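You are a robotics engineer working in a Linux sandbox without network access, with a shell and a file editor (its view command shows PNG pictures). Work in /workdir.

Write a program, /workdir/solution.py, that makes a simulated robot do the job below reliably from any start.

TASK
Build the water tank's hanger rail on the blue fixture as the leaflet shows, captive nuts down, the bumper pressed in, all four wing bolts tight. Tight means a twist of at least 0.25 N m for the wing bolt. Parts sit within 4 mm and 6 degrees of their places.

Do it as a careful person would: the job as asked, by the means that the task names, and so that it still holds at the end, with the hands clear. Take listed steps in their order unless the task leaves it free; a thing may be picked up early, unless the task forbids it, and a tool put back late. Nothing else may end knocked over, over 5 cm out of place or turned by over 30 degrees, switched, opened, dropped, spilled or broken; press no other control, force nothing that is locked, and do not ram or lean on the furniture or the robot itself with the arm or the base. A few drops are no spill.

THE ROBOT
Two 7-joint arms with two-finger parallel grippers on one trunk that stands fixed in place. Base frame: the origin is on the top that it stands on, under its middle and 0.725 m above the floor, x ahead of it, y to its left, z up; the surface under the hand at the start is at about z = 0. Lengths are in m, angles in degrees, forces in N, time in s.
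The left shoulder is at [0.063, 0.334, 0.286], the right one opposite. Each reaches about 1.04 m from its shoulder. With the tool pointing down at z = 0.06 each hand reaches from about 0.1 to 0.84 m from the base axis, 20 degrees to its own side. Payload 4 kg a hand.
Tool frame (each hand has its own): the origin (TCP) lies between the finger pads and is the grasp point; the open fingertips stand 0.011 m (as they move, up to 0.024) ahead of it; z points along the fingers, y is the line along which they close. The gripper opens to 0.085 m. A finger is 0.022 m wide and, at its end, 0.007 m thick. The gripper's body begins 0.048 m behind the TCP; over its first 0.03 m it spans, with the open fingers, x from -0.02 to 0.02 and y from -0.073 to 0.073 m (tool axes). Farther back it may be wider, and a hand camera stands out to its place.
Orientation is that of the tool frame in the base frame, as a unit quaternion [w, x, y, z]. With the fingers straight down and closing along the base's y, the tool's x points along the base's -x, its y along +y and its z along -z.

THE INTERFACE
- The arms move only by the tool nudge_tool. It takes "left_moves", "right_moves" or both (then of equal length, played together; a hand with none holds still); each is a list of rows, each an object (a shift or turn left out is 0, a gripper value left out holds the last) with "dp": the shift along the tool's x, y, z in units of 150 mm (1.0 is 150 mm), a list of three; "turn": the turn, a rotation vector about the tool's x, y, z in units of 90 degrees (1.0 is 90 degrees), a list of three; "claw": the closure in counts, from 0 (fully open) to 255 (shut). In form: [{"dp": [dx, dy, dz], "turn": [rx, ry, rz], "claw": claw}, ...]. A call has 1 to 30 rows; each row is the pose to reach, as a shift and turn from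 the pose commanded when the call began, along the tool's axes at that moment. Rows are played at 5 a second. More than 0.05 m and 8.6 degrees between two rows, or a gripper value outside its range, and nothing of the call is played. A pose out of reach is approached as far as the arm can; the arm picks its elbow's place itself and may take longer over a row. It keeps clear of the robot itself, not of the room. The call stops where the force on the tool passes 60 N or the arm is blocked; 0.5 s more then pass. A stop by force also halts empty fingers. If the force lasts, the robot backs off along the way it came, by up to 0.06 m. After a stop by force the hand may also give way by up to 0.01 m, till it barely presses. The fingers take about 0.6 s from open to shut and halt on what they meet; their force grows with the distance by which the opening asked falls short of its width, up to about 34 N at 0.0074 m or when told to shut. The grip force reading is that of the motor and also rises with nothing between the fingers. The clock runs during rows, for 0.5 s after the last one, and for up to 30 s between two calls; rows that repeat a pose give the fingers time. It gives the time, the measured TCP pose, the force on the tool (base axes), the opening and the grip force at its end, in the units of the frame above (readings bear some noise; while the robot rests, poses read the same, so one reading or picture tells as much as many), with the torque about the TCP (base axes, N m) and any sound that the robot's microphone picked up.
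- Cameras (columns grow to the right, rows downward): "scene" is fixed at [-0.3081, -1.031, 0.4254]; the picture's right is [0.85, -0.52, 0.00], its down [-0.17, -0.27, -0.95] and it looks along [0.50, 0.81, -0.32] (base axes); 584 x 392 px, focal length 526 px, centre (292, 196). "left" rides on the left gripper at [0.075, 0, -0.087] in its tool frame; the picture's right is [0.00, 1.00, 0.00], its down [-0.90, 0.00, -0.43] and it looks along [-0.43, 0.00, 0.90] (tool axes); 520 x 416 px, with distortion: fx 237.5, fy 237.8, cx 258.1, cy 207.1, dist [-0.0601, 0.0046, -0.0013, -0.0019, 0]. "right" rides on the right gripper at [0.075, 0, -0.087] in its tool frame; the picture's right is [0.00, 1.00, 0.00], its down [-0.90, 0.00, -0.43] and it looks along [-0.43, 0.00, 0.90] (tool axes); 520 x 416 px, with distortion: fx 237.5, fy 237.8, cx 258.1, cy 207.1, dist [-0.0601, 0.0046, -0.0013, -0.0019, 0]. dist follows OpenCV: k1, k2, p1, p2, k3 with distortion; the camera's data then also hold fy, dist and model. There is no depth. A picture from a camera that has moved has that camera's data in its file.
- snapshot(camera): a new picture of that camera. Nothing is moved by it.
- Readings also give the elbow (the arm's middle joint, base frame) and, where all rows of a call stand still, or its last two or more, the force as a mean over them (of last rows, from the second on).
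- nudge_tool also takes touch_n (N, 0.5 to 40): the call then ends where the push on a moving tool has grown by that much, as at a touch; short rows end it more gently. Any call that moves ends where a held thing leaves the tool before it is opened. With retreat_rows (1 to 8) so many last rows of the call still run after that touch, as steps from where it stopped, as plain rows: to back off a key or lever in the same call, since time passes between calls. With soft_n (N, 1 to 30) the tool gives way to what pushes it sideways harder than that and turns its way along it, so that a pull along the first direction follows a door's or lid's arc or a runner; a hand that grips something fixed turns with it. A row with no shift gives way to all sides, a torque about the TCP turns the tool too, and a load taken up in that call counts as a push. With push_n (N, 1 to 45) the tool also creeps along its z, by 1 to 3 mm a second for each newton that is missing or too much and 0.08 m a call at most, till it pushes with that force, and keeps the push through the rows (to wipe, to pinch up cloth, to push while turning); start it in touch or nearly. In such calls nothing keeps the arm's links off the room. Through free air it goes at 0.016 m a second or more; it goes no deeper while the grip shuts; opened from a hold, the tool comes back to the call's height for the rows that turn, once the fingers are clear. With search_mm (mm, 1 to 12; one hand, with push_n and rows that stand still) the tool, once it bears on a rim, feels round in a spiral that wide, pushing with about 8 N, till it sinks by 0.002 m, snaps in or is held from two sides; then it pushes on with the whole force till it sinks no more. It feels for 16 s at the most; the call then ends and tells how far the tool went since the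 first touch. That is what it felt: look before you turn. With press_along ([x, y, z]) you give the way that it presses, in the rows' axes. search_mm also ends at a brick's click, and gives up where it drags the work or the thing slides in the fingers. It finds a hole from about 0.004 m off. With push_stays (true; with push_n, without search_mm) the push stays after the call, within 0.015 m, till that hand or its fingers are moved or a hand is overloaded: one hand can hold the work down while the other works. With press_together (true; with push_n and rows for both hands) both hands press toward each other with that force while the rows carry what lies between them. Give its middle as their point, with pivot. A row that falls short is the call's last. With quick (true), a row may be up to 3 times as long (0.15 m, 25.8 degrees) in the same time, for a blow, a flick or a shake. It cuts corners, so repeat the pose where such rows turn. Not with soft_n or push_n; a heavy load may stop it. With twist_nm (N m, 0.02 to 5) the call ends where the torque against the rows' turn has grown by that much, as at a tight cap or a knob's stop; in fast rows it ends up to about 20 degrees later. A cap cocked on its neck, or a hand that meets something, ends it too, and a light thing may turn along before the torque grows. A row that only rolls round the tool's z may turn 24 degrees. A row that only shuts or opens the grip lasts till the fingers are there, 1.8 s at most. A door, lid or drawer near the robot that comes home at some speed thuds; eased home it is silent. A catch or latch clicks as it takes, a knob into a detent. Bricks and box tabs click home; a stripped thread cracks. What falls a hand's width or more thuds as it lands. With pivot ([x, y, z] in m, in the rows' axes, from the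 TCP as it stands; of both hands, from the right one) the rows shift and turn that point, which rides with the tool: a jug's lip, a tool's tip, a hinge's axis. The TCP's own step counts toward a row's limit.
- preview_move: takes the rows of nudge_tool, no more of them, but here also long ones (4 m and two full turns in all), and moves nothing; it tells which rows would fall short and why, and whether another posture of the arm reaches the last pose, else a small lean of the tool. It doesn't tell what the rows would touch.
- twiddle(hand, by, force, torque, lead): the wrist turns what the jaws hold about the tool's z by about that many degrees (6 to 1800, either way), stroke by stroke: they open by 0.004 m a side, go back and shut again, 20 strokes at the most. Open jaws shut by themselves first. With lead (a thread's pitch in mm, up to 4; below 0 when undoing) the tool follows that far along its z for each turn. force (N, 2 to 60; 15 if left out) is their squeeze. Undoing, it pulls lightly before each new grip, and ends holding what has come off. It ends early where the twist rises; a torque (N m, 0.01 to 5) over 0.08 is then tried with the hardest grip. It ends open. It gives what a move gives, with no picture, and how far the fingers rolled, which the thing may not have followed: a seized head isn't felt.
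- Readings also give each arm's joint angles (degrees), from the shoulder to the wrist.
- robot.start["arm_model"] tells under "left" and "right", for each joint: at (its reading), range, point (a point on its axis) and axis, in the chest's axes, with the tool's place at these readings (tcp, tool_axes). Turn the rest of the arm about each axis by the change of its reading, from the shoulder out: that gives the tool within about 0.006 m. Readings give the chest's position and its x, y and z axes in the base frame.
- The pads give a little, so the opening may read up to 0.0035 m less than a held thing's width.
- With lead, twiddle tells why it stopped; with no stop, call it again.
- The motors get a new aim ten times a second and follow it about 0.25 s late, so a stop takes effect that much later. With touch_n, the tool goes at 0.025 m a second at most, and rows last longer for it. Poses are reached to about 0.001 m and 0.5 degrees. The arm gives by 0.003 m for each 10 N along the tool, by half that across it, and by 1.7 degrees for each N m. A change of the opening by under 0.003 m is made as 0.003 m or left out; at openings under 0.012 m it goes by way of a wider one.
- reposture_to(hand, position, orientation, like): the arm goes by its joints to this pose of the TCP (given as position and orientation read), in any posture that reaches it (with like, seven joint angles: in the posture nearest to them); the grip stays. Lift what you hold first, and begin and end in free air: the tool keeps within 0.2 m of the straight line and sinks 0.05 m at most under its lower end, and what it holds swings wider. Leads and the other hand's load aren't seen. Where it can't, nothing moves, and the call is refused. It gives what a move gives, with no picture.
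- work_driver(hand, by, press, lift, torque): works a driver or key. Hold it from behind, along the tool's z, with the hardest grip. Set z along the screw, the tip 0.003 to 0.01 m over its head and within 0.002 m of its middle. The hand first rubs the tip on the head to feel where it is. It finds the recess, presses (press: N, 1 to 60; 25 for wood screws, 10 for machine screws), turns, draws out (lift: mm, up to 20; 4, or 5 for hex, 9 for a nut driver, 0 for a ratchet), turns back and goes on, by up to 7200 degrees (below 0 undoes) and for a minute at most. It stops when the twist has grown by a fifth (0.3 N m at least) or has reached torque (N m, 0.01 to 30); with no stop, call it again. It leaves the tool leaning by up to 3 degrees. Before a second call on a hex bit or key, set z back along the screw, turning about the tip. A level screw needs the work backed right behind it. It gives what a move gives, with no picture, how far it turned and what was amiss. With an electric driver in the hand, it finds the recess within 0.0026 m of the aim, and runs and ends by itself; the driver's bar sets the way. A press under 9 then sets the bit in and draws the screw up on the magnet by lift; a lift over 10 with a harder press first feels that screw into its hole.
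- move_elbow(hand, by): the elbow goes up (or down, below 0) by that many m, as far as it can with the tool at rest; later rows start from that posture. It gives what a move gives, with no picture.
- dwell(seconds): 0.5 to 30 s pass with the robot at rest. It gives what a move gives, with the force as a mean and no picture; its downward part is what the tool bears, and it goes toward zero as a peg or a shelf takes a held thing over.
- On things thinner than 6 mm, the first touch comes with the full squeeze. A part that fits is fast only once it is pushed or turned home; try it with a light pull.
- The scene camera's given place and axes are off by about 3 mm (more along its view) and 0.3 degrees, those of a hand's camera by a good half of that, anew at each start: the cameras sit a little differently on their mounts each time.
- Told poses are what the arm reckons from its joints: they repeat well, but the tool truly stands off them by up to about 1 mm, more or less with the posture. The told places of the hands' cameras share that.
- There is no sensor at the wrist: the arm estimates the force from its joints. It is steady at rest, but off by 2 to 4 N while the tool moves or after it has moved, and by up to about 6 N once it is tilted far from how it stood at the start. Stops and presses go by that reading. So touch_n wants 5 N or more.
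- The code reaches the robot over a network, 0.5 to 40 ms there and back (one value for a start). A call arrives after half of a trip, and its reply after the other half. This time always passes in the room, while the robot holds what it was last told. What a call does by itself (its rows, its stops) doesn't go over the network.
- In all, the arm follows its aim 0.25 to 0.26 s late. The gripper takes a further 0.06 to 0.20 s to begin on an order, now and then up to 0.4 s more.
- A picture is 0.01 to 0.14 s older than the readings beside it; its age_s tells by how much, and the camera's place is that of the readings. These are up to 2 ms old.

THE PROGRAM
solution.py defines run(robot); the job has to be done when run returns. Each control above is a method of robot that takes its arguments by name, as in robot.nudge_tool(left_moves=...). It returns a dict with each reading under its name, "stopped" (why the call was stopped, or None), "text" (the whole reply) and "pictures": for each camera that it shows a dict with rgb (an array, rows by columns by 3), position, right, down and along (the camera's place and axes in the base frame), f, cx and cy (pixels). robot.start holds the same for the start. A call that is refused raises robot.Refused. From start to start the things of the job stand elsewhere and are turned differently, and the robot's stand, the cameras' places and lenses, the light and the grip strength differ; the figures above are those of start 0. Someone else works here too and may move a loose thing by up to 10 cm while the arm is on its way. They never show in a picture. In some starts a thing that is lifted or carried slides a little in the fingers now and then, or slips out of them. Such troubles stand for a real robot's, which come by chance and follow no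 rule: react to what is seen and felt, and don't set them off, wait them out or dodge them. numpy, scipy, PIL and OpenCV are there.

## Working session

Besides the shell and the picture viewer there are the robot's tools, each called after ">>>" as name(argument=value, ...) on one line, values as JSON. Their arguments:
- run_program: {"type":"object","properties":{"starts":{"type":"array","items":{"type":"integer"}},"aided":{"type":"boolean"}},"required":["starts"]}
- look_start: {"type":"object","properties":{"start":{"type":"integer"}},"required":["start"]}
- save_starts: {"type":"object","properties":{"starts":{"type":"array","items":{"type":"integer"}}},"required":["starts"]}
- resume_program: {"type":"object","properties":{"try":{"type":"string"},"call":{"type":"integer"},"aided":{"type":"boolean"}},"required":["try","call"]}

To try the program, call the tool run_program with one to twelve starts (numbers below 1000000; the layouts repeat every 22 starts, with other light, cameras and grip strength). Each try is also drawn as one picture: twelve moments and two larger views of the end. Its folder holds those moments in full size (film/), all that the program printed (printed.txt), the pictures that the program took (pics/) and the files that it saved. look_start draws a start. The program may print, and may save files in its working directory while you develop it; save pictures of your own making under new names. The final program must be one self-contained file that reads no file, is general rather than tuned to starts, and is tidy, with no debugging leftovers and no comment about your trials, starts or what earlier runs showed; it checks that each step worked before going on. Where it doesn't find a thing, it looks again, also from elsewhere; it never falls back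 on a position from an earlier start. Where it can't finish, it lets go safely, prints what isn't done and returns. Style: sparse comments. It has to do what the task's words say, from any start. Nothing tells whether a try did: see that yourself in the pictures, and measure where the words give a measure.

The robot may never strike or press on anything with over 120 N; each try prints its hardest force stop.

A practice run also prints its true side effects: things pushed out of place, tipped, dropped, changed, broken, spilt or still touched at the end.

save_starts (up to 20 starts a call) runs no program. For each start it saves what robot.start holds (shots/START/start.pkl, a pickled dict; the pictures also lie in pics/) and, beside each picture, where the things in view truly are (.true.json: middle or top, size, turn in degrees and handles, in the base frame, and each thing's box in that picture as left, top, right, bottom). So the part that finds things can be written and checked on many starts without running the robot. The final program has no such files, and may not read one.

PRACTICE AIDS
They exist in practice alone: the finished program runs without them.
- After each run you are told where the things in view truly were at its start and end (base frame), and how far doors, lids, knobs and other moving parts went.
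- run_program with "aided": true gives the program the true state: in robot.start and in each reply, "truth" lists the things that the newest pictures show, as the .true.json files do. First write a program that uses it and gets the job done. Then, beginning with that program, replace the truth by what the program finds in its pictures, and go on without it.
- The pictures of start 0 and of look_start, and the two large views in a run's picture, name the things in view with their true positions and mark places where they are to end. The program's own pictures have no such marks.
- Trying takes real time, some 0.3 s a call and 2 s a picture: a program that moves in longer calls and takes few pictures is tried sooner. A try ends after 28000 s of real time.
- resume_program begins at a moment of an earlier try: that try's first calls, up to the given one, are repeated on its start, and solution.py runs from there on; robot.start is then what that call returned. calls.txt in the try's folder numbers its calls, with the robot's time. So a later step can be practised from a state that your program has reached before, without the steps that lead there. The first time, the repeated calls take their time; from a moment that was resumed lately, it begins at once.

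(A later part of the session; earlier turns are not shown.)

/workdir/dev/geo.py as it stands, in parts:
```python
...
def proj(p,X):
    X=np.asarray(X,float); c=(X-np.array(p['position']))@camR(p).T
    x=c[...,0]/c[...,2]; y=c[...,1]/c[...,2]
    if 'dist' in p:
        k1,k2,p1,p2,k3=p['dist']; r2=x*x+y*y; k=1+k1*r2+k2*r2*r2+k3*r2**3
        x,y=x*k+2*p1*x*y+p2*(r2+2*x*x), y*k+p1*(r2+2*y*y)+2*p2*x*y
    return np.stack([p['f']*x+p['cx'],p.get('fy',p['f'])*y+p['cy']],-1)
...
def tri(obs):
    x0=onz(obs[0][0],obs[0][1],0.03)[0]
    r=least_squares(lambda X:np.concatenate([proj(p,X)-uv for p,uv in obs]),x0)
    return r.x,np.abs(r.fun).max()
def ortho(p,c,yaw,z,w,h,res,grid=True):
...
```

View /tmp/a.png

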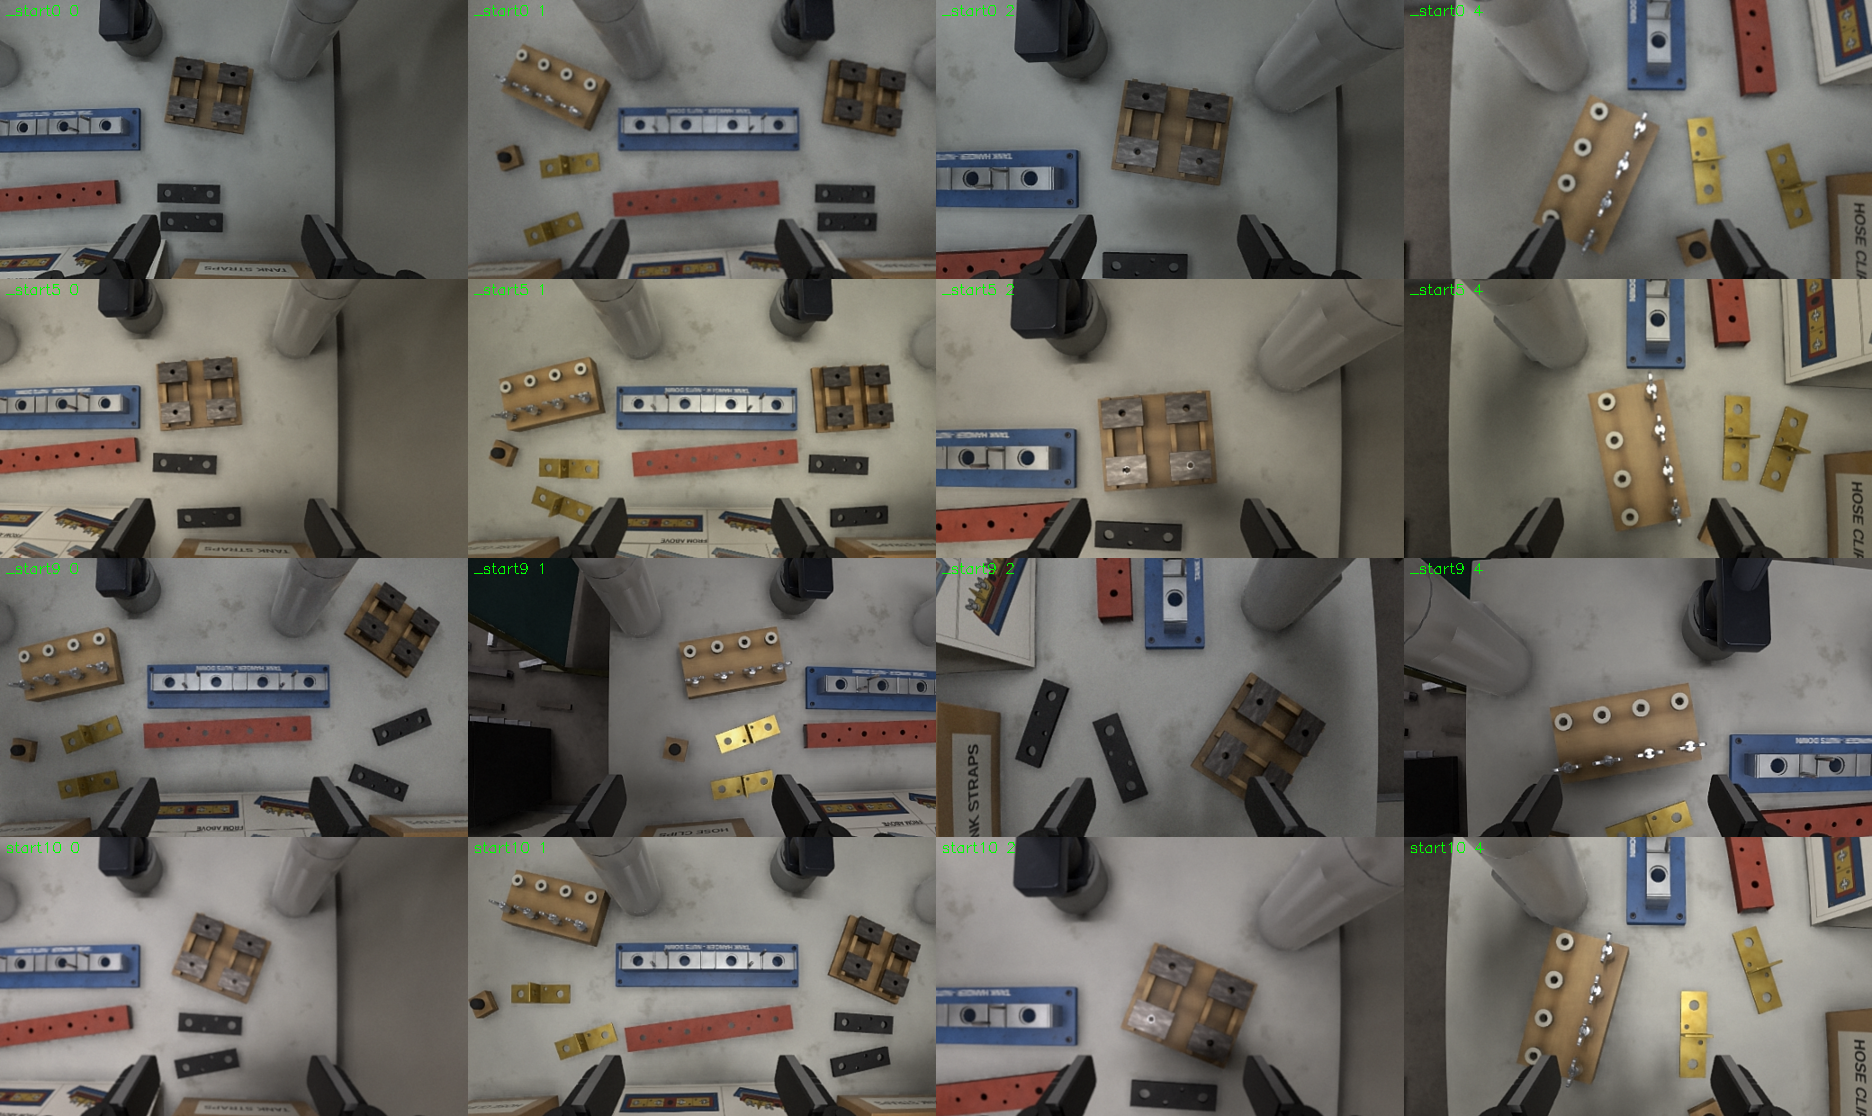

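```bash
cd /workdir; cat > /tmp/m.py <<'E'
import sys; sys.path.insert(0,'dev')
from geo import *
L=pickle.load(open('runs/009_start5/log.pkl','rb')); P=[l['picture'] for l in L]
L5=pickle.load(open('runs/005_start1/log.pkl','rb')); Q=[l[2] for l in L5]
res=0.0004
a=ortho(P[4],(0.186,-0.510),102,0.030,0.24,0.16,res)
b=ortho(P[2],(0.183,0.129),95,0.010,0.2,0.16,res)
c=ortho(Q[1],(0.1733,0.5757),64,0.025,0.2,0.16,res)
cv2.imwrite('/tmp/a.png',np.hstack([a,b,c]))
def px(i,x,y): return (Q[i],np.array([((x%936)+0.5)/1.8-0.5,((y%612)+0.5)/1.8-0.5]))
print(tri([px(1,611,398),px(2,1417,432)]),tri([px(1,350,572),px(2,1073,396),px(4,727,822)]))
import glob,json
for d in sorted(glob.glob('runs/00[89]_*')):
    s=int(d.split('start')[1]); L=pickle.load(open(d+'/log.pkl','rb'))
    th=json.load(open(f'shots/{s}/pics/000_scene.true.json'))['things']
    fy=0.215 if [t for t in th if t['name']=='channel rail'][0]['centre'][1]>0 else -0.19
    i=0 if fy>0 else 1
    p=L[i]['picture']; im=cv2.GaussianBlur(p['rgb'].astype(np.float32),(0,0),1.0)
    def col(X):
        u=proj(p,np.array(X,float)); return im[int(round(u[1])),int(round(u[0]))]
    f=im[:240].reshape(-1,3); lum=f.mean(1); w=np.median(f[lum>np.median(lum)],0)
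    out={'blue':col((0.245,fy,0.006))}
    for t in th:
        c=np.array(t['centre']); a=np.radians(t['yaw']); e=np.array([np.cos(a),np.sin(a),0]); n=np.array([-e[1],e[0],0]); c[2]=t['foot_top_z'][1]
        k=t['name'].split()[-1]
        if k=='bracket': c[2]=0.004
        out[k]=col(c+e*{'rail':0.02,'pad':0.027,'bracket':0.027,'plate':0.017,'bush':0.0085}.get(k,0))
        if k=='bush': out['wood']=col(c+n*0.03-[0,0,0.009])
    print(s,w.round(),' '.join(f'{k}:'+','.join(f'{x:.2f}' for x in v/w) for k,v in out.items()))
E
python3 /tmp/m.py
```

```text
(array([0.14677853, 0.68221604, 0.00359497]), np.float64(0.7300511916915013)) (array([0.27253538, 0.62143206, 0.00467561]), np.float64(1.4403912571671356))
0 [128. 130. 127.] blue:0.51,0.63,0.88 plate:0.42,0.39,0.38 rail:0.84,0.41,0.35 pad:0.24,0.24,0.26 bracket:0.70,0.59,0.30 bush:1.00,0.99,0.96 wood:0.92,0.75,0.54 bolt:0.83,0.84,0.84
1 [127. 135. 129.] blue:0.56,0.70,0.96 plate:0.36,0.34,0.33 rail:0.88,0.44,0.38 pad:0.24,0.25,0.26 bracket:0.53,0.44,0.21 bush:0.87,0.86,0.84 wood:0.86,0.70,0.49 bolt:0.84,0.84,0.86
10 [151. 149. 144.] blue:0.59,0.71,0.96 plate:0.47,0.45,0.44 rail:0.85,0.44,0.38 pad:0.25,0.25,0.26 bracket:0.81,0.69,0.34 bush:0.61,0.59,0.55 wood:0.85,0.68,0.49 bolt:0.62,0.60,0.61
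2 [144. 138. 122.] blue:0.55,0.67,0.93 plate:0.35,0.33,0.31 rail:0.93,0.50,0.45 pad:0.22,0.21,0.20 bracket:0.55,0.46,0.19 bush:0.86,0.84,0.80 wood:0.80,0.65,0.44 bolt:0.60,0.50,0.40
5 [158. 155. 138.] blue:0.60,0.71,0.96 plate:0.44,0.41,0.40 rail:0.92,0.50,0.44 pad:0.25,0.25,0.25 bracket:0.70,0.60,0.30 bush:1.03,1.02,0.99 wood:0.89,0.72,0.51 bolt:0.67,0.57,0.46
9 [130. 130. 128.] blue:0.57,0.69,0.97 plate:0.37,0.36,0.35 rail:0.94,0.50,0.45 pad:0.25,0.25,0.27 bracket:0.56,0.47,0.20 bush:0.79,0.77,0.73 wood:0.89,0.72,0.52 bolt:0.62,0.56,0.49
```

View /tmp/a.png

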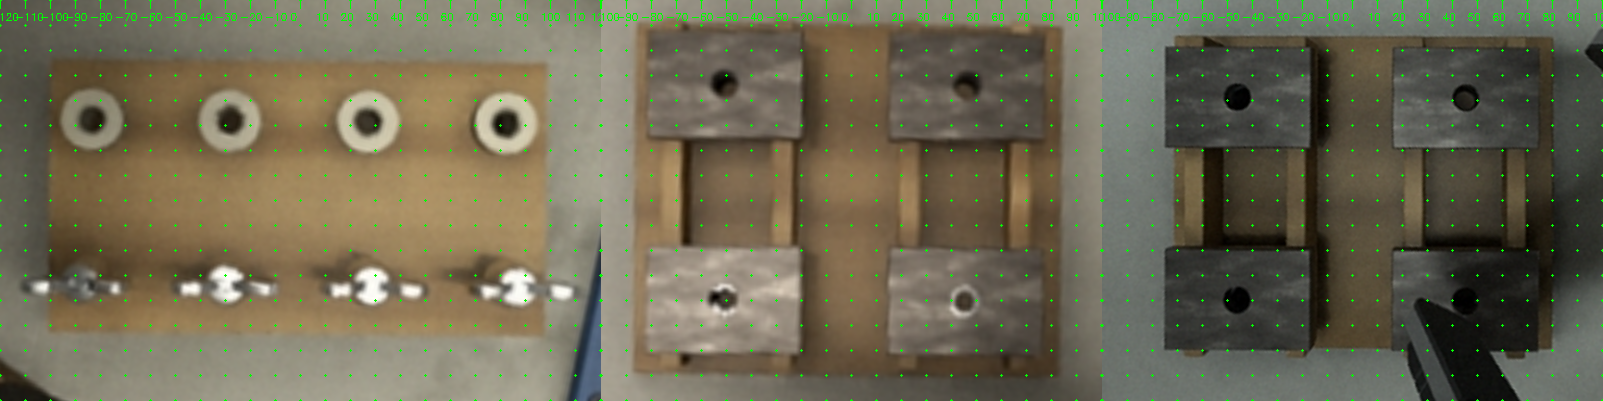

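```bash
cd /workdir; ls; ls dev; cat dev/kin.py
```

```text
dev
pics
runs
shots
show.py
solution.py
start0
base.py
geo.py
kin.py
mont.py
motion.py
solids.py
xbase.py
import itertools
import math

import cv2
import numpy as np
from scipy.optimize import least_squares
from scipy.spatial.transform import Rotation

HANDS = ('left', 'right')
UP = np.array([0.0, 0.0, 1.0])


# ---------------------------------------------------------------- poses

def pose(p=(0, 0, 0), R=None):
    T = np.eye(4)
    T[:3, 3] = p
    if R is not None:
        T[:3, :3] = R
    return T


def turn(axis, deg):
    return Rotation.from_euler(axis, deg, degrees=True).as_matrix()


def flat(x, y, z, yaw):
    return pose((x, y, z), turn('z', yaw))


def inv(T):
    return pose(-T[:3, :3].T @ T[:3, 3], T[:3, :3].T)


def apply(T, pts):
    return np.asarray(pts, float) @ T[:3, :3].T + T[:3, 3]


def shifted(T, d):
    return pose(T[:3, 3] + d, T[:3, :3])


def yaw_of(T):
    return math.degrees(math.atan2(T[1, 0], T[0, 0]))


def tilt_of(T):
    return math.degrees(math.acos(np.clip(T[2, 2], -1, 1)))


def rotvec(R):
    return Rotation.from_matrix(R).as_rotvec()


def twist(v):
    return pose(v[:3], Rotation.from_rotvec(v[3:]).as_matrix())


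def gap(A, B):
    return (float(np.linalg.norm(A[:3, 3] - B[:3, 3])),
            math.degrees(np.linalg.norm(rotvec(A[:3, :3].T @ B[:3, :3]))))


def between(A, B, t):
    R = A[:3, :3] @ Rotation.from_rotvec(t * rotvec(A[:3, :3].T @ B[:3, :3])).as_matrix()
    return pose(A[:3, 3] + t * (B[:3, 3] - A[:3, 3]), R)


def wrap(deg, period=360.0):
    return (deg + period / 2) % period - period / 2


def pointing_down(yaw, lean=0.0):
    """Tool axes: fingers down, the camera toward `yaw`; a lean above 0 lifts the camera's side."""
    return turn('z', yaw) @ np.diag([1.0, -1.0, -1.0]) @ turn('y', lean)


# ---------------------------------------------------------------- kinematics

class Chain:
    """One arm as a product of turns about its joint axes, for many postures at once."""

    def __init__(self, model, chest):
        self.axis = np.array(model['axis'], float) @ chest[:3, :3].T
        self.axis /= np.linalg.norm(self.axis, axis=1)[:, None]
        self.point = apply(chest, model['point'])
        u, _, vt = np.linalg.svd(np.array(model['tool_axes'], float).T)
        self.tool = chest @ pose(model['tcp'], u @ vt)
        self.limits = np.array(model['range'], float)
        frames = self.frames(-np.array([model['at']], float))[0]
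        self.axis = np.einsum('jab,jb->ja', frames[:, :3, :3], self.axis)
        self.point = np.einsum('jab,jb->ja', frames[:, :3, :3], self.point) + frames[:, :3, 3]
        self.tool = frames[6] @ self.tool
        self.shoulder = np.array([*self.point[0, :2], self.point[1, 2]])
        self.upper = self.point[3, 2] - self.point[1, 2]
        self.fore = self.point[5, 2] - self.point[3, 2]
        self.hand = self.tool[2, 3] - self.point[5, 2]

    def frames(self, q):
        a = np.radians(q)[..., None, None]
        K = np.cross(np.eye(3), self.axis[:, None])
        R = np.eye(3) + np.sin(a) * K + (1 - np.cos(a)) * (K @ K)
        F = np.zeros(q.shape + (4, 4))
        F[..., :3, :3] = R
        F[..., :3, 3] = self.point - np.einsum('njab,jb->nja', R, self.point)
        F[..., 3, 3] = 1
        for j in range(1, 7):
            F[:, j] = F[:, j - 1] @ F[:, j]
        return F

    def forward(self, q):
        """Tool poses, and the joints' points and axes."""
        F = self.frames(np.atleast_2d(np.asarray(q, float)))
        points = np.einsum('njab,jb->nja', F[..., :3, :3], self.point) + F[..., :3, 3]
        return F[:, 6] @ self.tool, points, np.einsum('njab,jb->nja', F[..., :3, :3], self.axis)

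    def seeds(self, T, flip):
        """Elbow-up postures of the ideal arm; `flip` (1 or -1) is the way the wrist bends."""
        w = T[:, :3, 3] - self.hand * T[:, :3, 2] - self.shoulder
        d = np.clip(np.linalg.norm(w, axis=1), 0.2, self.upper + self.fore - 0.003)
        bend = np.arccos((d ** 2 - self.upper ** 2 - self.fore ** 2) / (2 * self.upper * self.fore))
        lift = np.arccos((d ** 2 + self.upper ** 2 - self.fore ** 2) / (2 * self.upper * d))
        q = np.zeros((len(T), 7))
        q[:, 0] = np.arctan2(w[:, 1], w[:, 0]) * self.axis[0, 2]
        q[:, 1] = (np.arctan2(np.hypot(w[:, 0], w[:, 1]), w[:, 2]) - lift) * self.axis[1, 1]
        q[:, 3] = bend * self.axis[3, 1]
        W = self.frames(np.degrees(q))[:, 3, :3, :3].transpose(0, 2, 1) @ T[:, :3, :3] @ self.tool[:3, :3].T
        q[:, 4] = np.arctan2(flip * W[:, 1, 2], flip * W[:, 0, 2]) * self.axis[4, 2]
        q[:, 5] = flip * np.arccos(np.clip(W[:, 2, 2], -1, 1)) * self.axis[5, 1]
        q[:, 6] = np.arctan2(flip * W[:, 2, 1], -flip * W[:, 2, 0]) * self.axis[6, 2]
        return np.degrees(q)

    def solve(self, T, q, rounds=8):
        """Postures near q that reach the poses T, and which of them do."""
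        q = np.array(q, float)
        for _ in range(rounds + 1):
            now, points, axes = self.forward(q)
            spin = Rotation.from_matrix(T[:, :3, :3] @ now[:, :3, :3].transpose(0, 2, 1)).as_rotvec()
            err = np.concatenate([T[:, :3, 3] - now[:, :3, 3], 0.3 * spin], 1)
            miss = np.linalg.norm(err, axis=1)
            if miss.max() < 2e-4:
                break
            J = np.concatenate([np.cross(axes, now[:, None, :3, 3] - points), 0.3 * axes], 2)
            step = J @ np.linalg.solve(J.transpose(0, 2, 1) @ J + 1e-4 * np.eye(6), err[..., None])
            step = np.degrees(step[..., 0])
            q += step * np.minimum(1, 20 / (np.abs(step).max(1) + 1e-9))[:, None]
        return q, miss < 1e-3

    def slack(self, q):
        """Degrees to spare before a joint's stop; the stretched elbow counts as a stop."""
        room = np.minimum(q - self.limits[:, 0], self.limits[:, 1] - q)
        room[..., 3] = np.minimum(3 * (self.limits[3, 1] - q[..., 3]), q[..., 3] - 10)
        return room.min(-1)
```

```bash
cd /workdir; cat dev/solids.py; cat dev/motion.py; cat /tmp/cell0.py
```

```text
# ---------------------------------------------------------------- solids

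def box(x, y, z):
    """A box as (pose, half sizes), from its spans in millimetres."""
    span = np.array([x, y, z], float) / 1000
    return pose(span.mean(1)), np.abs(span[:, 1] - span[:, 0]) / 2


def moved(T, boxes, grow=0.0):
    return [(T @ B, half + grow) for B, half in boxes]


def stack(boxes):
    return np.array([B for B, _ in boxes]), np.array([half for _, half in boxes])


def corners(B, half):
    return apply(B, np.array(list(itertools.product((-1, 1), repeat=3))) * half)


def ball_gaps(centres, radii, B, half):
    """Distances between balls (..., n) and boxes (..., m), as (..., n, m)."""
    d = centres[..., :, None, :] - B[..., None, :, :3, 3]
    local = np.abs(np.einsum('...nma,...mab->...nmb', d, B[..., :3, :3])) - half
    return np.linalg.norm(np.maximum(local, 0), axis=-1) + np.minimum(local.max(-1), 0) - radii[:, None]


def box_gaps(A, a, B, b):
    """Separation of pairs of boxes, by the widest gap along a separating axis."""
    R = A[:, :3, :3].transpose(0, 2, 1) @ B[:, :3, :3]
    t = np.einsum('na,nab->nb', B[:, :3, 3] - A[:, :3, 3], A[:, :3, :3])
    cols = R.transpose(0, 2, 1)
    crossed = np.cross(np.eye(3)[None, :, None], cols[:, None]).reshape(len(A), 9, 3)
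    axes = np.concatenate([np.broadcast_to(np.eye(3), R.shape), cols, crossed], 1)
    size = np.linalg.norm(axes, axis=2)
    reach = (np.abs(axes) * a[:, None]).sum(2) + (np.abs(axes @ R) * b[:, None]).sum(2)
    wide = (np.abs((axes * t[:, None]).sum(2)) - reach) / np.maximum(size, 1e-3)
    return np.where(size > 1e-3, wide, -1).max(1)


def tip_ahead(width):
    """How far the fingertips stand ahead of the TCP at this opening."""
    return math.sqrt(0.05715 ** 2 - (width / 2 - 0.0052) ** 2) - 0.0323


def finger_boxes(width):
    """Pad ends, pads, knuckles, links and palm in the tool frame."""
    w, t = 500 * width, 1000 * tip_ahead(width)
    spans = [(11, w, w + 7.5, t - 7, t), (11, w, w + 13.5, t - 38, t - 6),
             (15, w + 1, w + 32, -50, t - 37), (19.5, min(w, 8), w + 14, -60, t - 39)]
    out = [box((-x, x), (s * y0, s * y1), (z0, z1)) for x, y0, y1, z0, z1 in spans for s in (1, -1)]
    return out + [box((-20, 20), (-max(68, w + 32), max(68, w + 32)), (-100, -48))]


CAMERA = pose((0.075, 0, -0.087), turn('y', -25.5) @ turn('z', 90))
HAND_BODY = [(CAMERA @ pose((0, 0, -0.013)), np.array([0.016, 0.016, 0.012])),
             box((36, 68), (-6, 6), (-128, -104)), box((30, 83), (-47, 47), (-166, -142)),
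             box((-56, -28), (-16, 16), (-123, -82)), box((-32, 32), (-32, 32), (-150, -100))]
POLE = [box((-95, 78), (-28, 28), (70, 118)), box((-50, 50), (-50, 50), (0, 75)),
        (pose((-0.085, 0, 0.46), turn('y', -13.5)), np.array([0.022, 0.022, 0.37])),
        box((-230, -70), (-100, 100), (720, 980))]


def hand_boxes(width):
    """The hand with the room that each piece of it should be left."""
    fingers = finger_boxes(width)
    same = np.eye(4)
    return (moved(same, fingers[:2], 0.0004) + moved(same, fingers[2:4], 0.001)
            + moved(same, fingers[4:], 0.003) + moved(same, HAND_BODY, 0.006))


def link_balls(points, tool):
    """Balls along an arm: four for its column and shoulder, then the moving links."""
    foot = points[:, 0] * [1, 1, 0]
    spec = [(foot, points[:, 1], (0.1, 0.32, 0.54, 0.76), 0.052), (points[:, 1], points[:, 1], (0,), 0.068),
            (points[:, 1], points[:, 3], (0.2, 0.35, 0.5, 0.65, 0.8), 0.054), (points[:, 3], points[:, 3], (0,), 0.068),
            (points[:, 3], points[:, 5], (0.2, 0.4, 0.6, 0.8), 0.048), (points[:, 5], points[:, 5], (0,), 0.056),
            (points[:, 5], tool[:, :3, 3], (0.15, 0.3, 0.45, 0.57), 0.043)]
    centres = np.stack([a + t * (b - a) for a, b, ts, _ in spec for t in ts], 1)
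    return centres, np.array([r for _, _, ts, r in spec for _ in ts])


# ---------------------------------------------------------------- arms

class Trouble(Exception):
    """A step didn't go as planned."""


class Arm:
    """One arm: its readings, its straight and planned moves, and its pictures."""

    def __init__(self, cell, name):
        self.cell, self.robot, self.name = cell, cell.robot, name
        chest = pose(cell.reply['chest position'], np.array(cell.reply['chest axes'], float).T)
        self.chain = Chain(cell.robot.start['arm_model'][name], chest)
        self.mount = np.eye(4)
        self.white = None
        self.load = []
        self.parked = False

    @property
    def other(self):
        return next(arm for arm in self.cell.arms if arm is not self)

    @property
    def tool(self):
        w, x, y, z = self.cell.reply[self.name + '_orientation']
        return pose(self.cell.reply[self.name + '_position'], Rotation.from_quat([x, y, z, w]).as_matrix())

    @property
    def joints(self):
        return np.array(self.cell.reply[self.name + '_joint angles'], float)

    @property
    def width(self):
        return float(np.clip(self.cell.reply[self.name + '_grip_width'], 0, 0.085))

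    @property
    def force(self):
        return np.array(self.cell.reply[self.name + '_ft_force'], float)

    def rows(self, poses, claw=None):
        back = inv(self.tool)
        out = []
        for T in poses:
            D = back @ T
            out.append({'dp': (D[:3, 3] / 0.15).tolist(), 'turn': (np.degrees(rotvec(D[:3, :3])) / 90).tolist()})
            if claw is not None:
                out[-1]['claw'] = claw
        return out

    def play(self, rows, **options):
        self.parked = False
        self.cell.reply = self.robot.nudge_tool(**{self.name + '_moves': rows}, **options)
        return self.cell.reply['stopped']

    def line(self, T, step=0.03, rest=1, width=None, **options):
        """Go straight to T; returns why the move was stopped, if it was."""
        start = self.tool
        far, angle = gap(start, T)
        n = min(30 - rest, max(1, math.ceil(max(far / step, angle / 6))))
        poses = [between(start, T, k / n) for k in range(1, n + 1)] + [T] * rest
        return self.play(self.rows(poses, None if width is None else claw_for(width)), **options)

    def jaws(self, width):
        self.play([{'claw': claw_for(width)}])
        return self.width

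    def clearance(self, q, things, width=None, load=None, other=True):
        """Room left around the arm, its hand and its load, for each posture."""
        tool, points, _ = self.chain.forward(q)
        centres, radii = link_balls(points, tool)
        own, links, link_radii = centres[:, :11], centres[:, 5:], radii[5:] + 0.008
        mine = hand_boxes(self.width if width is None else width) + (self.load if load is None else load)
        frames, half = stack(mine)
        hand = tool[:, None] @ frames

        arm = self.other
        far_tool, far_points, _ = arm.chain.forward(arm.joints)
        balls, ball_radii = link_balls(far_points, far_tool)
        balls, ball_radii = (balls[0], ball_radii) if other else (balls[0, :5], ball_radii[:5])
        fixed = things + moved(np.eye(4), POLE, 0.012)
        if other:
            fixed = fixed + moved(far_tool[0], hand_boxes(arm.width) + arm.load, 0.015)
        B, b = stack(fixed)

        apart = np.linalg.norm(links[:, :, None] - balls, axis=3) - link_radii[:, None] - ball_radii
        room = np.min([ball_gaps(links, link_radii, B, b).min((1, 2)), apart.min((1, 2)) - 0.008,
                       ball_gaps(balls[None], ball_radii + 0.012, hand, half).min((1, 2)),
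                       ball_gaps(own, radii[:11] + 0.012, hand, half).min((1, 2))], 0)
        rough = ball_gaps(hand[..., :3, 3], np.linalg.norm(half, axis=1), B, b)
        n, i, j = np.nonzero(rough < 0.02)
        if len(n):
            np.minimum.at(room, n, box_gaps(hand[n, i], half[i], B[j], b[j]))
        return np.minimum(room, 0.02)

    def postures(self, poses):
        """For each pose the two wrist postures, as (postures, whether each is usable)."""
        T = np.array(list(poses) * 2)
        n = len(T) // 2
        q, reached = self.chain.solve(T, np.concatenate([self.chain.seeds(T[:n], 1), self.chain.seeds(T[:n], -1)]))
        q = wrap(q)
        usable = reached & (self.chain.slack(q) > 6) & (np.abs(q[:, 4]) < 125)
        return q.reshape(2, n, 7).swapaxes(0, 1), usable.reshape(2, n).T

    def follow(self, q, poses):
        """The postures near q at these poses, or None where a joint would come to its stop."""
        path, reached = self.chain.solve(np.array(poses), np.tile(q, (len(poses), 1)), 12)
        return path if reached.all() and self.chain.slack(path).min() > 4 else None

    def route(self, goal):
        """Postures that lead to `goal` over everything on the table."""
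        things = self.cell.room() + [self.cell.slab]
        start = self.joints

        def free(a, b):
            t = np.linspace(0, 1, max(4, int(np.abs(b - a).max() / 4)))
            room = self.clearance(a + t[:, None] * (b - a), things)
            return room.min() > min(0.004, room[0] - 0.002, room[-1] - 0.002)

        def raised(q, by):
            path = self.follow(q, [shifted(self.chain.forward(q)[0][0], by * UP)])
            return q if path is None else path[0]

        ways = [[]]
        for by in (0.04, 0.09, 0.16):
            ways += [[raised((start + goal) / 2, by)], [raised(start, by), raised(goal, by)]]
        for shoulder, elbow in ((10, 100), (0, 110), (20, 70), (-10, 110)):
            tucked = [np.array([q[0], shoulder, 0, elbow, 0, 180 - shoulder - elbow, q[6]]) for q in (start, goal)]
            ways += [[(tucked[0] + tucked[1]) / 2], tucked, [raised(start, 0.1), *tucked, raised(goal, 0.1)]]
        for way in ways:
            chain = [start, *way, goal]
            if all(free(a, b) for a, b in zip(chain, chain[1:])):
                return chain
        return None

    def travel(self, goal, T):
        """Go by the joints to the posture `goal`, in which the tool stands at T."""
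        self.rise()
        chain = self.route(goal)
        if chain is None and not self.other.parked:
            self.other.park()
            chain = self.route(goal)
        if chain is None:
            raise Trouble(f'no free way for the {self.name} arm')
        self.parked = False
        legs = []
        for a, b in zip(chain, chain[1:]):
            tools = self.chain.forward(np.array([a, (a + b) / 2, b]))[0][:, :3, 3]
            n = 1 + int(np.linalg.norm(tools[1] - (tools[0] + tools[2]) / 2) > 0.13)
            legs += [a + (b - a) * k / n for k in range(1, n + 1)]
        for k, q in enumerate(legs):
            aim = T if k == len(legs) - 1 else self.chain.forward(q)[0][0]
            x, y, z, w = Rotation.from_matrix(aim[:3, :3]).as_quat()
            try:
                self.cell.reply = self.robot.reposture_to(hand=self.name, position=aim[:3, 3].tolist(),
                                                          orientation=[w, x, y, z], like=q.tolist())
            except self.robot.Refused as why:
                raise Trouble(f'the {self.name} arm refused a move: {why}')
            if self.cell.reply['stopped']:
                raise Trouble(f'the {self.name} arm stopped on its way: {self.cell.reply["stopped"]}')

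    def headroom(self, T, width=None, load=None):
        """How far the tool has to rise from T to be over everything on the table."""
        mine = hand_boxes(self.width if width is None else width) + (self.load if load is None else load)
        lowest = min(corners(B, half)[:, 2].min() for B, half in moved(T, mine))
        return max(0.0, CLUTTER + 0.012 - lowest)

    def rise(self):
        by = self.headroom(self.tool)
        if by > 0.006:
            return self.line(shifted(self.tool, by * UP), rest=0)

    def go(self, poses, costs=None):
        """Travel to the best of these poses; returns its index."""
        q, usable = self.postures(poses)
        cost = np.abs(q - self.joints).max(2) / 60 + (0 if costs is None else np.array(costs)[:, None])
        things = self.cell.room() + [self.cell.slab]
        tries = 0
        for k in np.argsort(np.where(usable, cost, np.inf), axis=None)[:usable.sum()]:
            i, j = divmod(k, 2)
            if self.clearance(q[i, j], things, other=False)[0] < 0.004:
                continue
            if not self.other.parked and self.clearance(q[i, j], things)[0] < 0.004:
                self.other.park()
            try:
                self.travel(q[i, j], poses[i])
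                return i
            except Trouble:
                tries += 1
                if tries == 4 or self.load:
                    raise
        raise Trouble(f'the {self.name} arm has no pose to go to')

    def park(self):
        side = np.sign(self.chain.shoulder[1])
        angles = (70, 50, 30, 10, -10)
        poses = [pose(self.chain.shoulder + turn('z', side * a) @ (0.3, 0, 0.02), pointing_down(side * a + b))
                 for a in angles for b in (0, 90, -90)]
        was, self.other.parked = self.other.parked, True
        try:
            self.go(poses, [(70 - a) / 5 for a in angles for _ in range(3)])
        finally:
            self.other.parked = was
        self.parked = True

    def look(self):
        picture = self.robot.snapshot(camera=self.name)['pictures'][self.name]
        return View(picture, self)


def claw_for(width):
    return int(np.clip(round(255 * (1 - width / 0.0852)), 0, 255))

import pickle
CLUTTER = 0.095
LOG = []
class View:
    def __init__(s, picture, arm):
        LOG.append(dict(cam=arm.name, picture=picture, tool=arm.tool, width=arm.width, q=arm.joints, truth=None))
class Cell:
    def __init__(s, robot):
        s.robot = robot; s.reply = robot.start
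        s.arms = [Arm(s, h) for h in HANDS]
        s.slab = box((-300, 900), (-1200, 1200), (-100, 1000 * CLUTTER))
        s.y = None
    def room(s):
        if s.y is None:
            return [box((720, 900), (-1200, 1200), (0, 1500))]
        y = 1000 * s.y
        return [box((700, 900), (-1200, 1200), (0, 1500)), box((-500, 900), (y + 625, y + 800), (0, 1500)), box((-500, 900), (y - 900, y - 780), (0, 1500)),
                (pose((0.415, s.y, 0), turn('y', 27)) @ pose((0.05, 0, 0.16)), np.array([0.05, 0.24, 0.17]))]
def run(robot):
    c = Cell(robot)
    t = [t for t in robot.start['truth'] if t['name'] == 'channel rail'][0]
    c.y = 0.22 if t['centre'][1] > 0 else -0.185
    def view(arm, p, h, yaws, leans=(25,)):
        poses = []; costs = []
        for dy in range(-30, 31, 10):
          for yaw in yaws:
            for lean in leans:
                R = pointing_down(yaw + dy, lean) @ CAMERA[:3, :3]
                poses.append(pose(np.array(p) - h * R[:, 2], R) @ inv(CAMERA)); costs.append(abs(dy) / 10)
        t0 = c.reply['clock']
        try:
            i = arm.go(poses, costs)
            c.reply = robot.dwell(seconds=0.5)
            arm.look()
        except Trouble as e: print('TROUBLE', arm.name, p, e)
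    L, R = c.arms
    view(L, (0.33, 0.2, 0), 0.45, (180,))
    view(R, (0.33, -0.2, 0), 0.45, (180,))
    view(L, (0.22, c.y + 0.33, 0), 0.33, (0, 90, 180, 270))
    view(L, (0.37, c.y + 0.33, 0), 0.28, (0, 90, 180, 270))
    view(R, (0.18, c.y - 0.34, 0), 0.33, (0, 90, 180, 270))
    view(R, (0.37, c.y - 0.34, 0), 0.28, (0, 90, 180, 270))
    for arm in (R, L):
        arm.other.park()
        for yaw in (180, 90, 0, -90):
            view(arm, (0.21, c.y - 0.05 * np.sign(c.y) * (abs(arm.chain.shoulder[1] - c.y) < 0.3), 0.03), 0.25, (yaw,), (25, 10, 40))
    pickle.dump(LOG, open('log.pkl', 'wb'))
```

```bash
cd /workdir; cat dev/geo.py dev/mont.py; ls runs; ls shots/0 shots/0/pics; cat show.py
```

```text
import numpy as np, cv2, pickle
from scipy.optimize import least_squares
def camR(p):
    M=np.array([p['right'],p['down'],p['along']],float)
    u,_,vt=np.linalg.svd(M); return u@vt
def proj(p,X):
    X=np.asarray(X,float); c=(X-np.array(p['position']))@camR(p).T
    x=c[...,0]/c[...,2]; y=c[...,1]/c[...,2]
    if 'dist' in p:
        k1,k2,p1,p2,k3=p['dist']; r2=x*x+y*y; k=1+k1*r2+k2*r2*r2+k3*r2**3
        x,y=x*k+2*p1*x*y+p2*(r2+2*x*x), y*k+p1*(r2+2*y*y)+2*p2*x*y
    return np.stack([p['f']*x+p['cx'],p.get('fy',p['f'])*y+p['cy']],-1)
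def ray(p,uv):
    K=np.array([[p['f'],0,p['cx']],[0,p.get('fy',p['f']),p['cy']],[0,0,1]])
    n=cv2.undistortPointsIter(np.array(uv,float).reshape(-1,1,2),K,np.array(p.get('dist',[0]*5),float),None,None,(3,30,1e-9)).reshape(-1,2)
    return np.c_[n,np.ones(len(n))]@camR(p)
def onz(p,uv,z):
    d=ray(p,uv); o=np.array(p['position']); return o+d*((z-o[2])/d[:,2])[:,None]
def tri(obs):
    x0=onz(obs[0][0],obs[0][1],0.03)[0]
    r=least_squares(lambda X:np.concatenate([proj(p,X)-uv for p,uv in obs]),x0)
    return r.x,np.abs(r.fun).max()
def ortho(p,c,yaw,z,w,h,res,grid=True):
    a=np.radians(yaw); ex=np.array([np.cos(a),np.sin(a),0]); ey=np.array([-np.sin(a),np.cos(a),0])
    u=np.arange(-w/2,w/2+1e-9,res); v=np.arange(h/2,-h/2-1e-9,-res)
    X=np.array([c[0],c[1],z])+u[None,:,None]*ex+v[:,None,None]*ey
    uv=proj(p,X).astype(np.float32)
    im=cv2.remap(p['rgb'][:,:,::-1],uv[...,0],uv[...,1],cv2.INTER_CUBIC)
    if grid:
        for k in range(-30,31):
            x=int(round((k*0.01+w/2)/res)); y=int(round((h/2-k*0.01)/res))
            if 0<=x<im.shape[1]:
                cv2.line(im,(x,0),(x,8),(0,255,0),1); cv2.putText(im,str(k*10),(x-10,20),0,0.33,(0,255,0),1)
                for j in range(-30,31):
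                    yy=int(round((h/2-j*0.01)/res))
                    if 0<=yy<im.shape[0]: cv2.circle(im,(x,yy),1,(0,255,0),-1)
    return im
import pickle,numpy as np,cv2,sys
def tile(ims,out,cols):
    while len(ims)%cols: ims.append(ims[0]*0)
    cv2.imwrite(out,np.vstack([np.hstack(ims[i:i+cols]) for i in range(0,len(ims),cols)]))
def one(l,label,fx=1,crop=None):
    a=l['picture']['rgb'][:,:,::-1]
    if crop: a=a[crop[0]:crop[1],crop[2]:crop[3]]
    a=np.ascontiguousarray(cv2.resize(a,None,fx=fx,fy=fx,interpolation=cv2.INTER_CUBIC)); cv2.putText(a,label,(5,15),0,0.5,(0,255,0),1)
    return a
if __name__=='__main__':
    L=pickle.load(open(sys.argv[1]+'/log.pkl','rb'))
    tile([one(L[i],f"{i} {L[i].get('tag','')}",float(sys.argv[3]),eval(sys.argv[5]) if len(sys.argv)>5 else None) for i in eval(sys.argv[2])],'/tmp/a.png',int(sys.argv[4]))
003_start3
004_start3
005_start1
006_start1
007_start1
008_start0
008_start1
009_start10
009_start2
009_start5
009_start9
shots/0:
pics
start.pkl

shots/0/pics:
000_left.json
000_left.png
000_left.true.json
000_right.json
000_right.png
000_right.true.json
000_scene.json
000_scene.png
000_scene.true.json
import json,glob,sys
for s in range(22):
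    things={}
    for c in ['scene','right','left']:
        d=json.load(open(f'shots/{s}/pics/000_{c}.true.json'))
        for t in d['things']:
            things[(t['name'],tuple(t['centre']))]=t
    print('start',s)
    by={}
    for (n,c),t in things.items(): by.setdefault(n,[]).append((c[0],c[1],t['yaw']))
    for n in sorted(by): print('   ',n,by[n], [t['size'] for (m,c),t in things.items() if m==n][0])
```

```bash
cd /workdir; python3 dev/mont.py runs/009_start2 "[0,1,2,3,4,5]" 1.2 3; python3 - <<'E'
import pickle
L=pickle.load(open('/workdir/runs/009_start2/log.pkl','rb'))
print({k:(v if k!='rgb' else v.shape) for k,v in L[0]['picture'].items()})
s=pickle.load(open('/workdir/shots/0/start.pkl','rb'))
print(s.keys())
print({k:(v if k!='rgb' else v.shape) for k,v in s['pictures']['scene'].items()})
E
```

```text
{'position': array([0.3265, 0.2001, 0.4509]), 'right': array([-4.6e-03,  1.0e+00, -7.0e-04]), 'down': array([1.    , 0.0046, 0.0068]), 'along': array([ 6.9e-03, -7.0e-04, -1.0e+00]), 'f': 237.5, 'cx': 258.1, 'cy': 207.1, 'fy': 237.8, 'dist': array([-0.0601,  0.0046, -0.0013, -0.0019,  0.    ]), 'model': 'radial', 'age_s': 0.098, 'rgb': (416, 520, 3)}
dict_keys(['stopped', 'text', 'clock', 'left_position', 'left_orientation', 'left_ft_force', 'left_torque', 'left_grip_width', 'left_grasp_force', 'left_joint angles', 'left_elbow', 'right_position', 'right_orientation', 'right_ft_force', 'right_torque', 'right_grip_width', 'right_grasp_force', 'right_joint angles', 'right_elbow', 'chest position', 'chest axes', 'pictures', 'arm_model'])
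{'position': array([-0.3081, -1.031 ,  0.4254]), 'right': array([ 0.8515, -0.5243,  0.    ]), 'down': array([-0.1662, -0.2699, -0.9485]), 'along': array([ 0.4973,  0.8076, -0.3169]), 'f': 525.7, 'cx': 292.0, 'cy': 196.0, 'age_s': 0.079, 'rgb': (392, 584, 3)}
```

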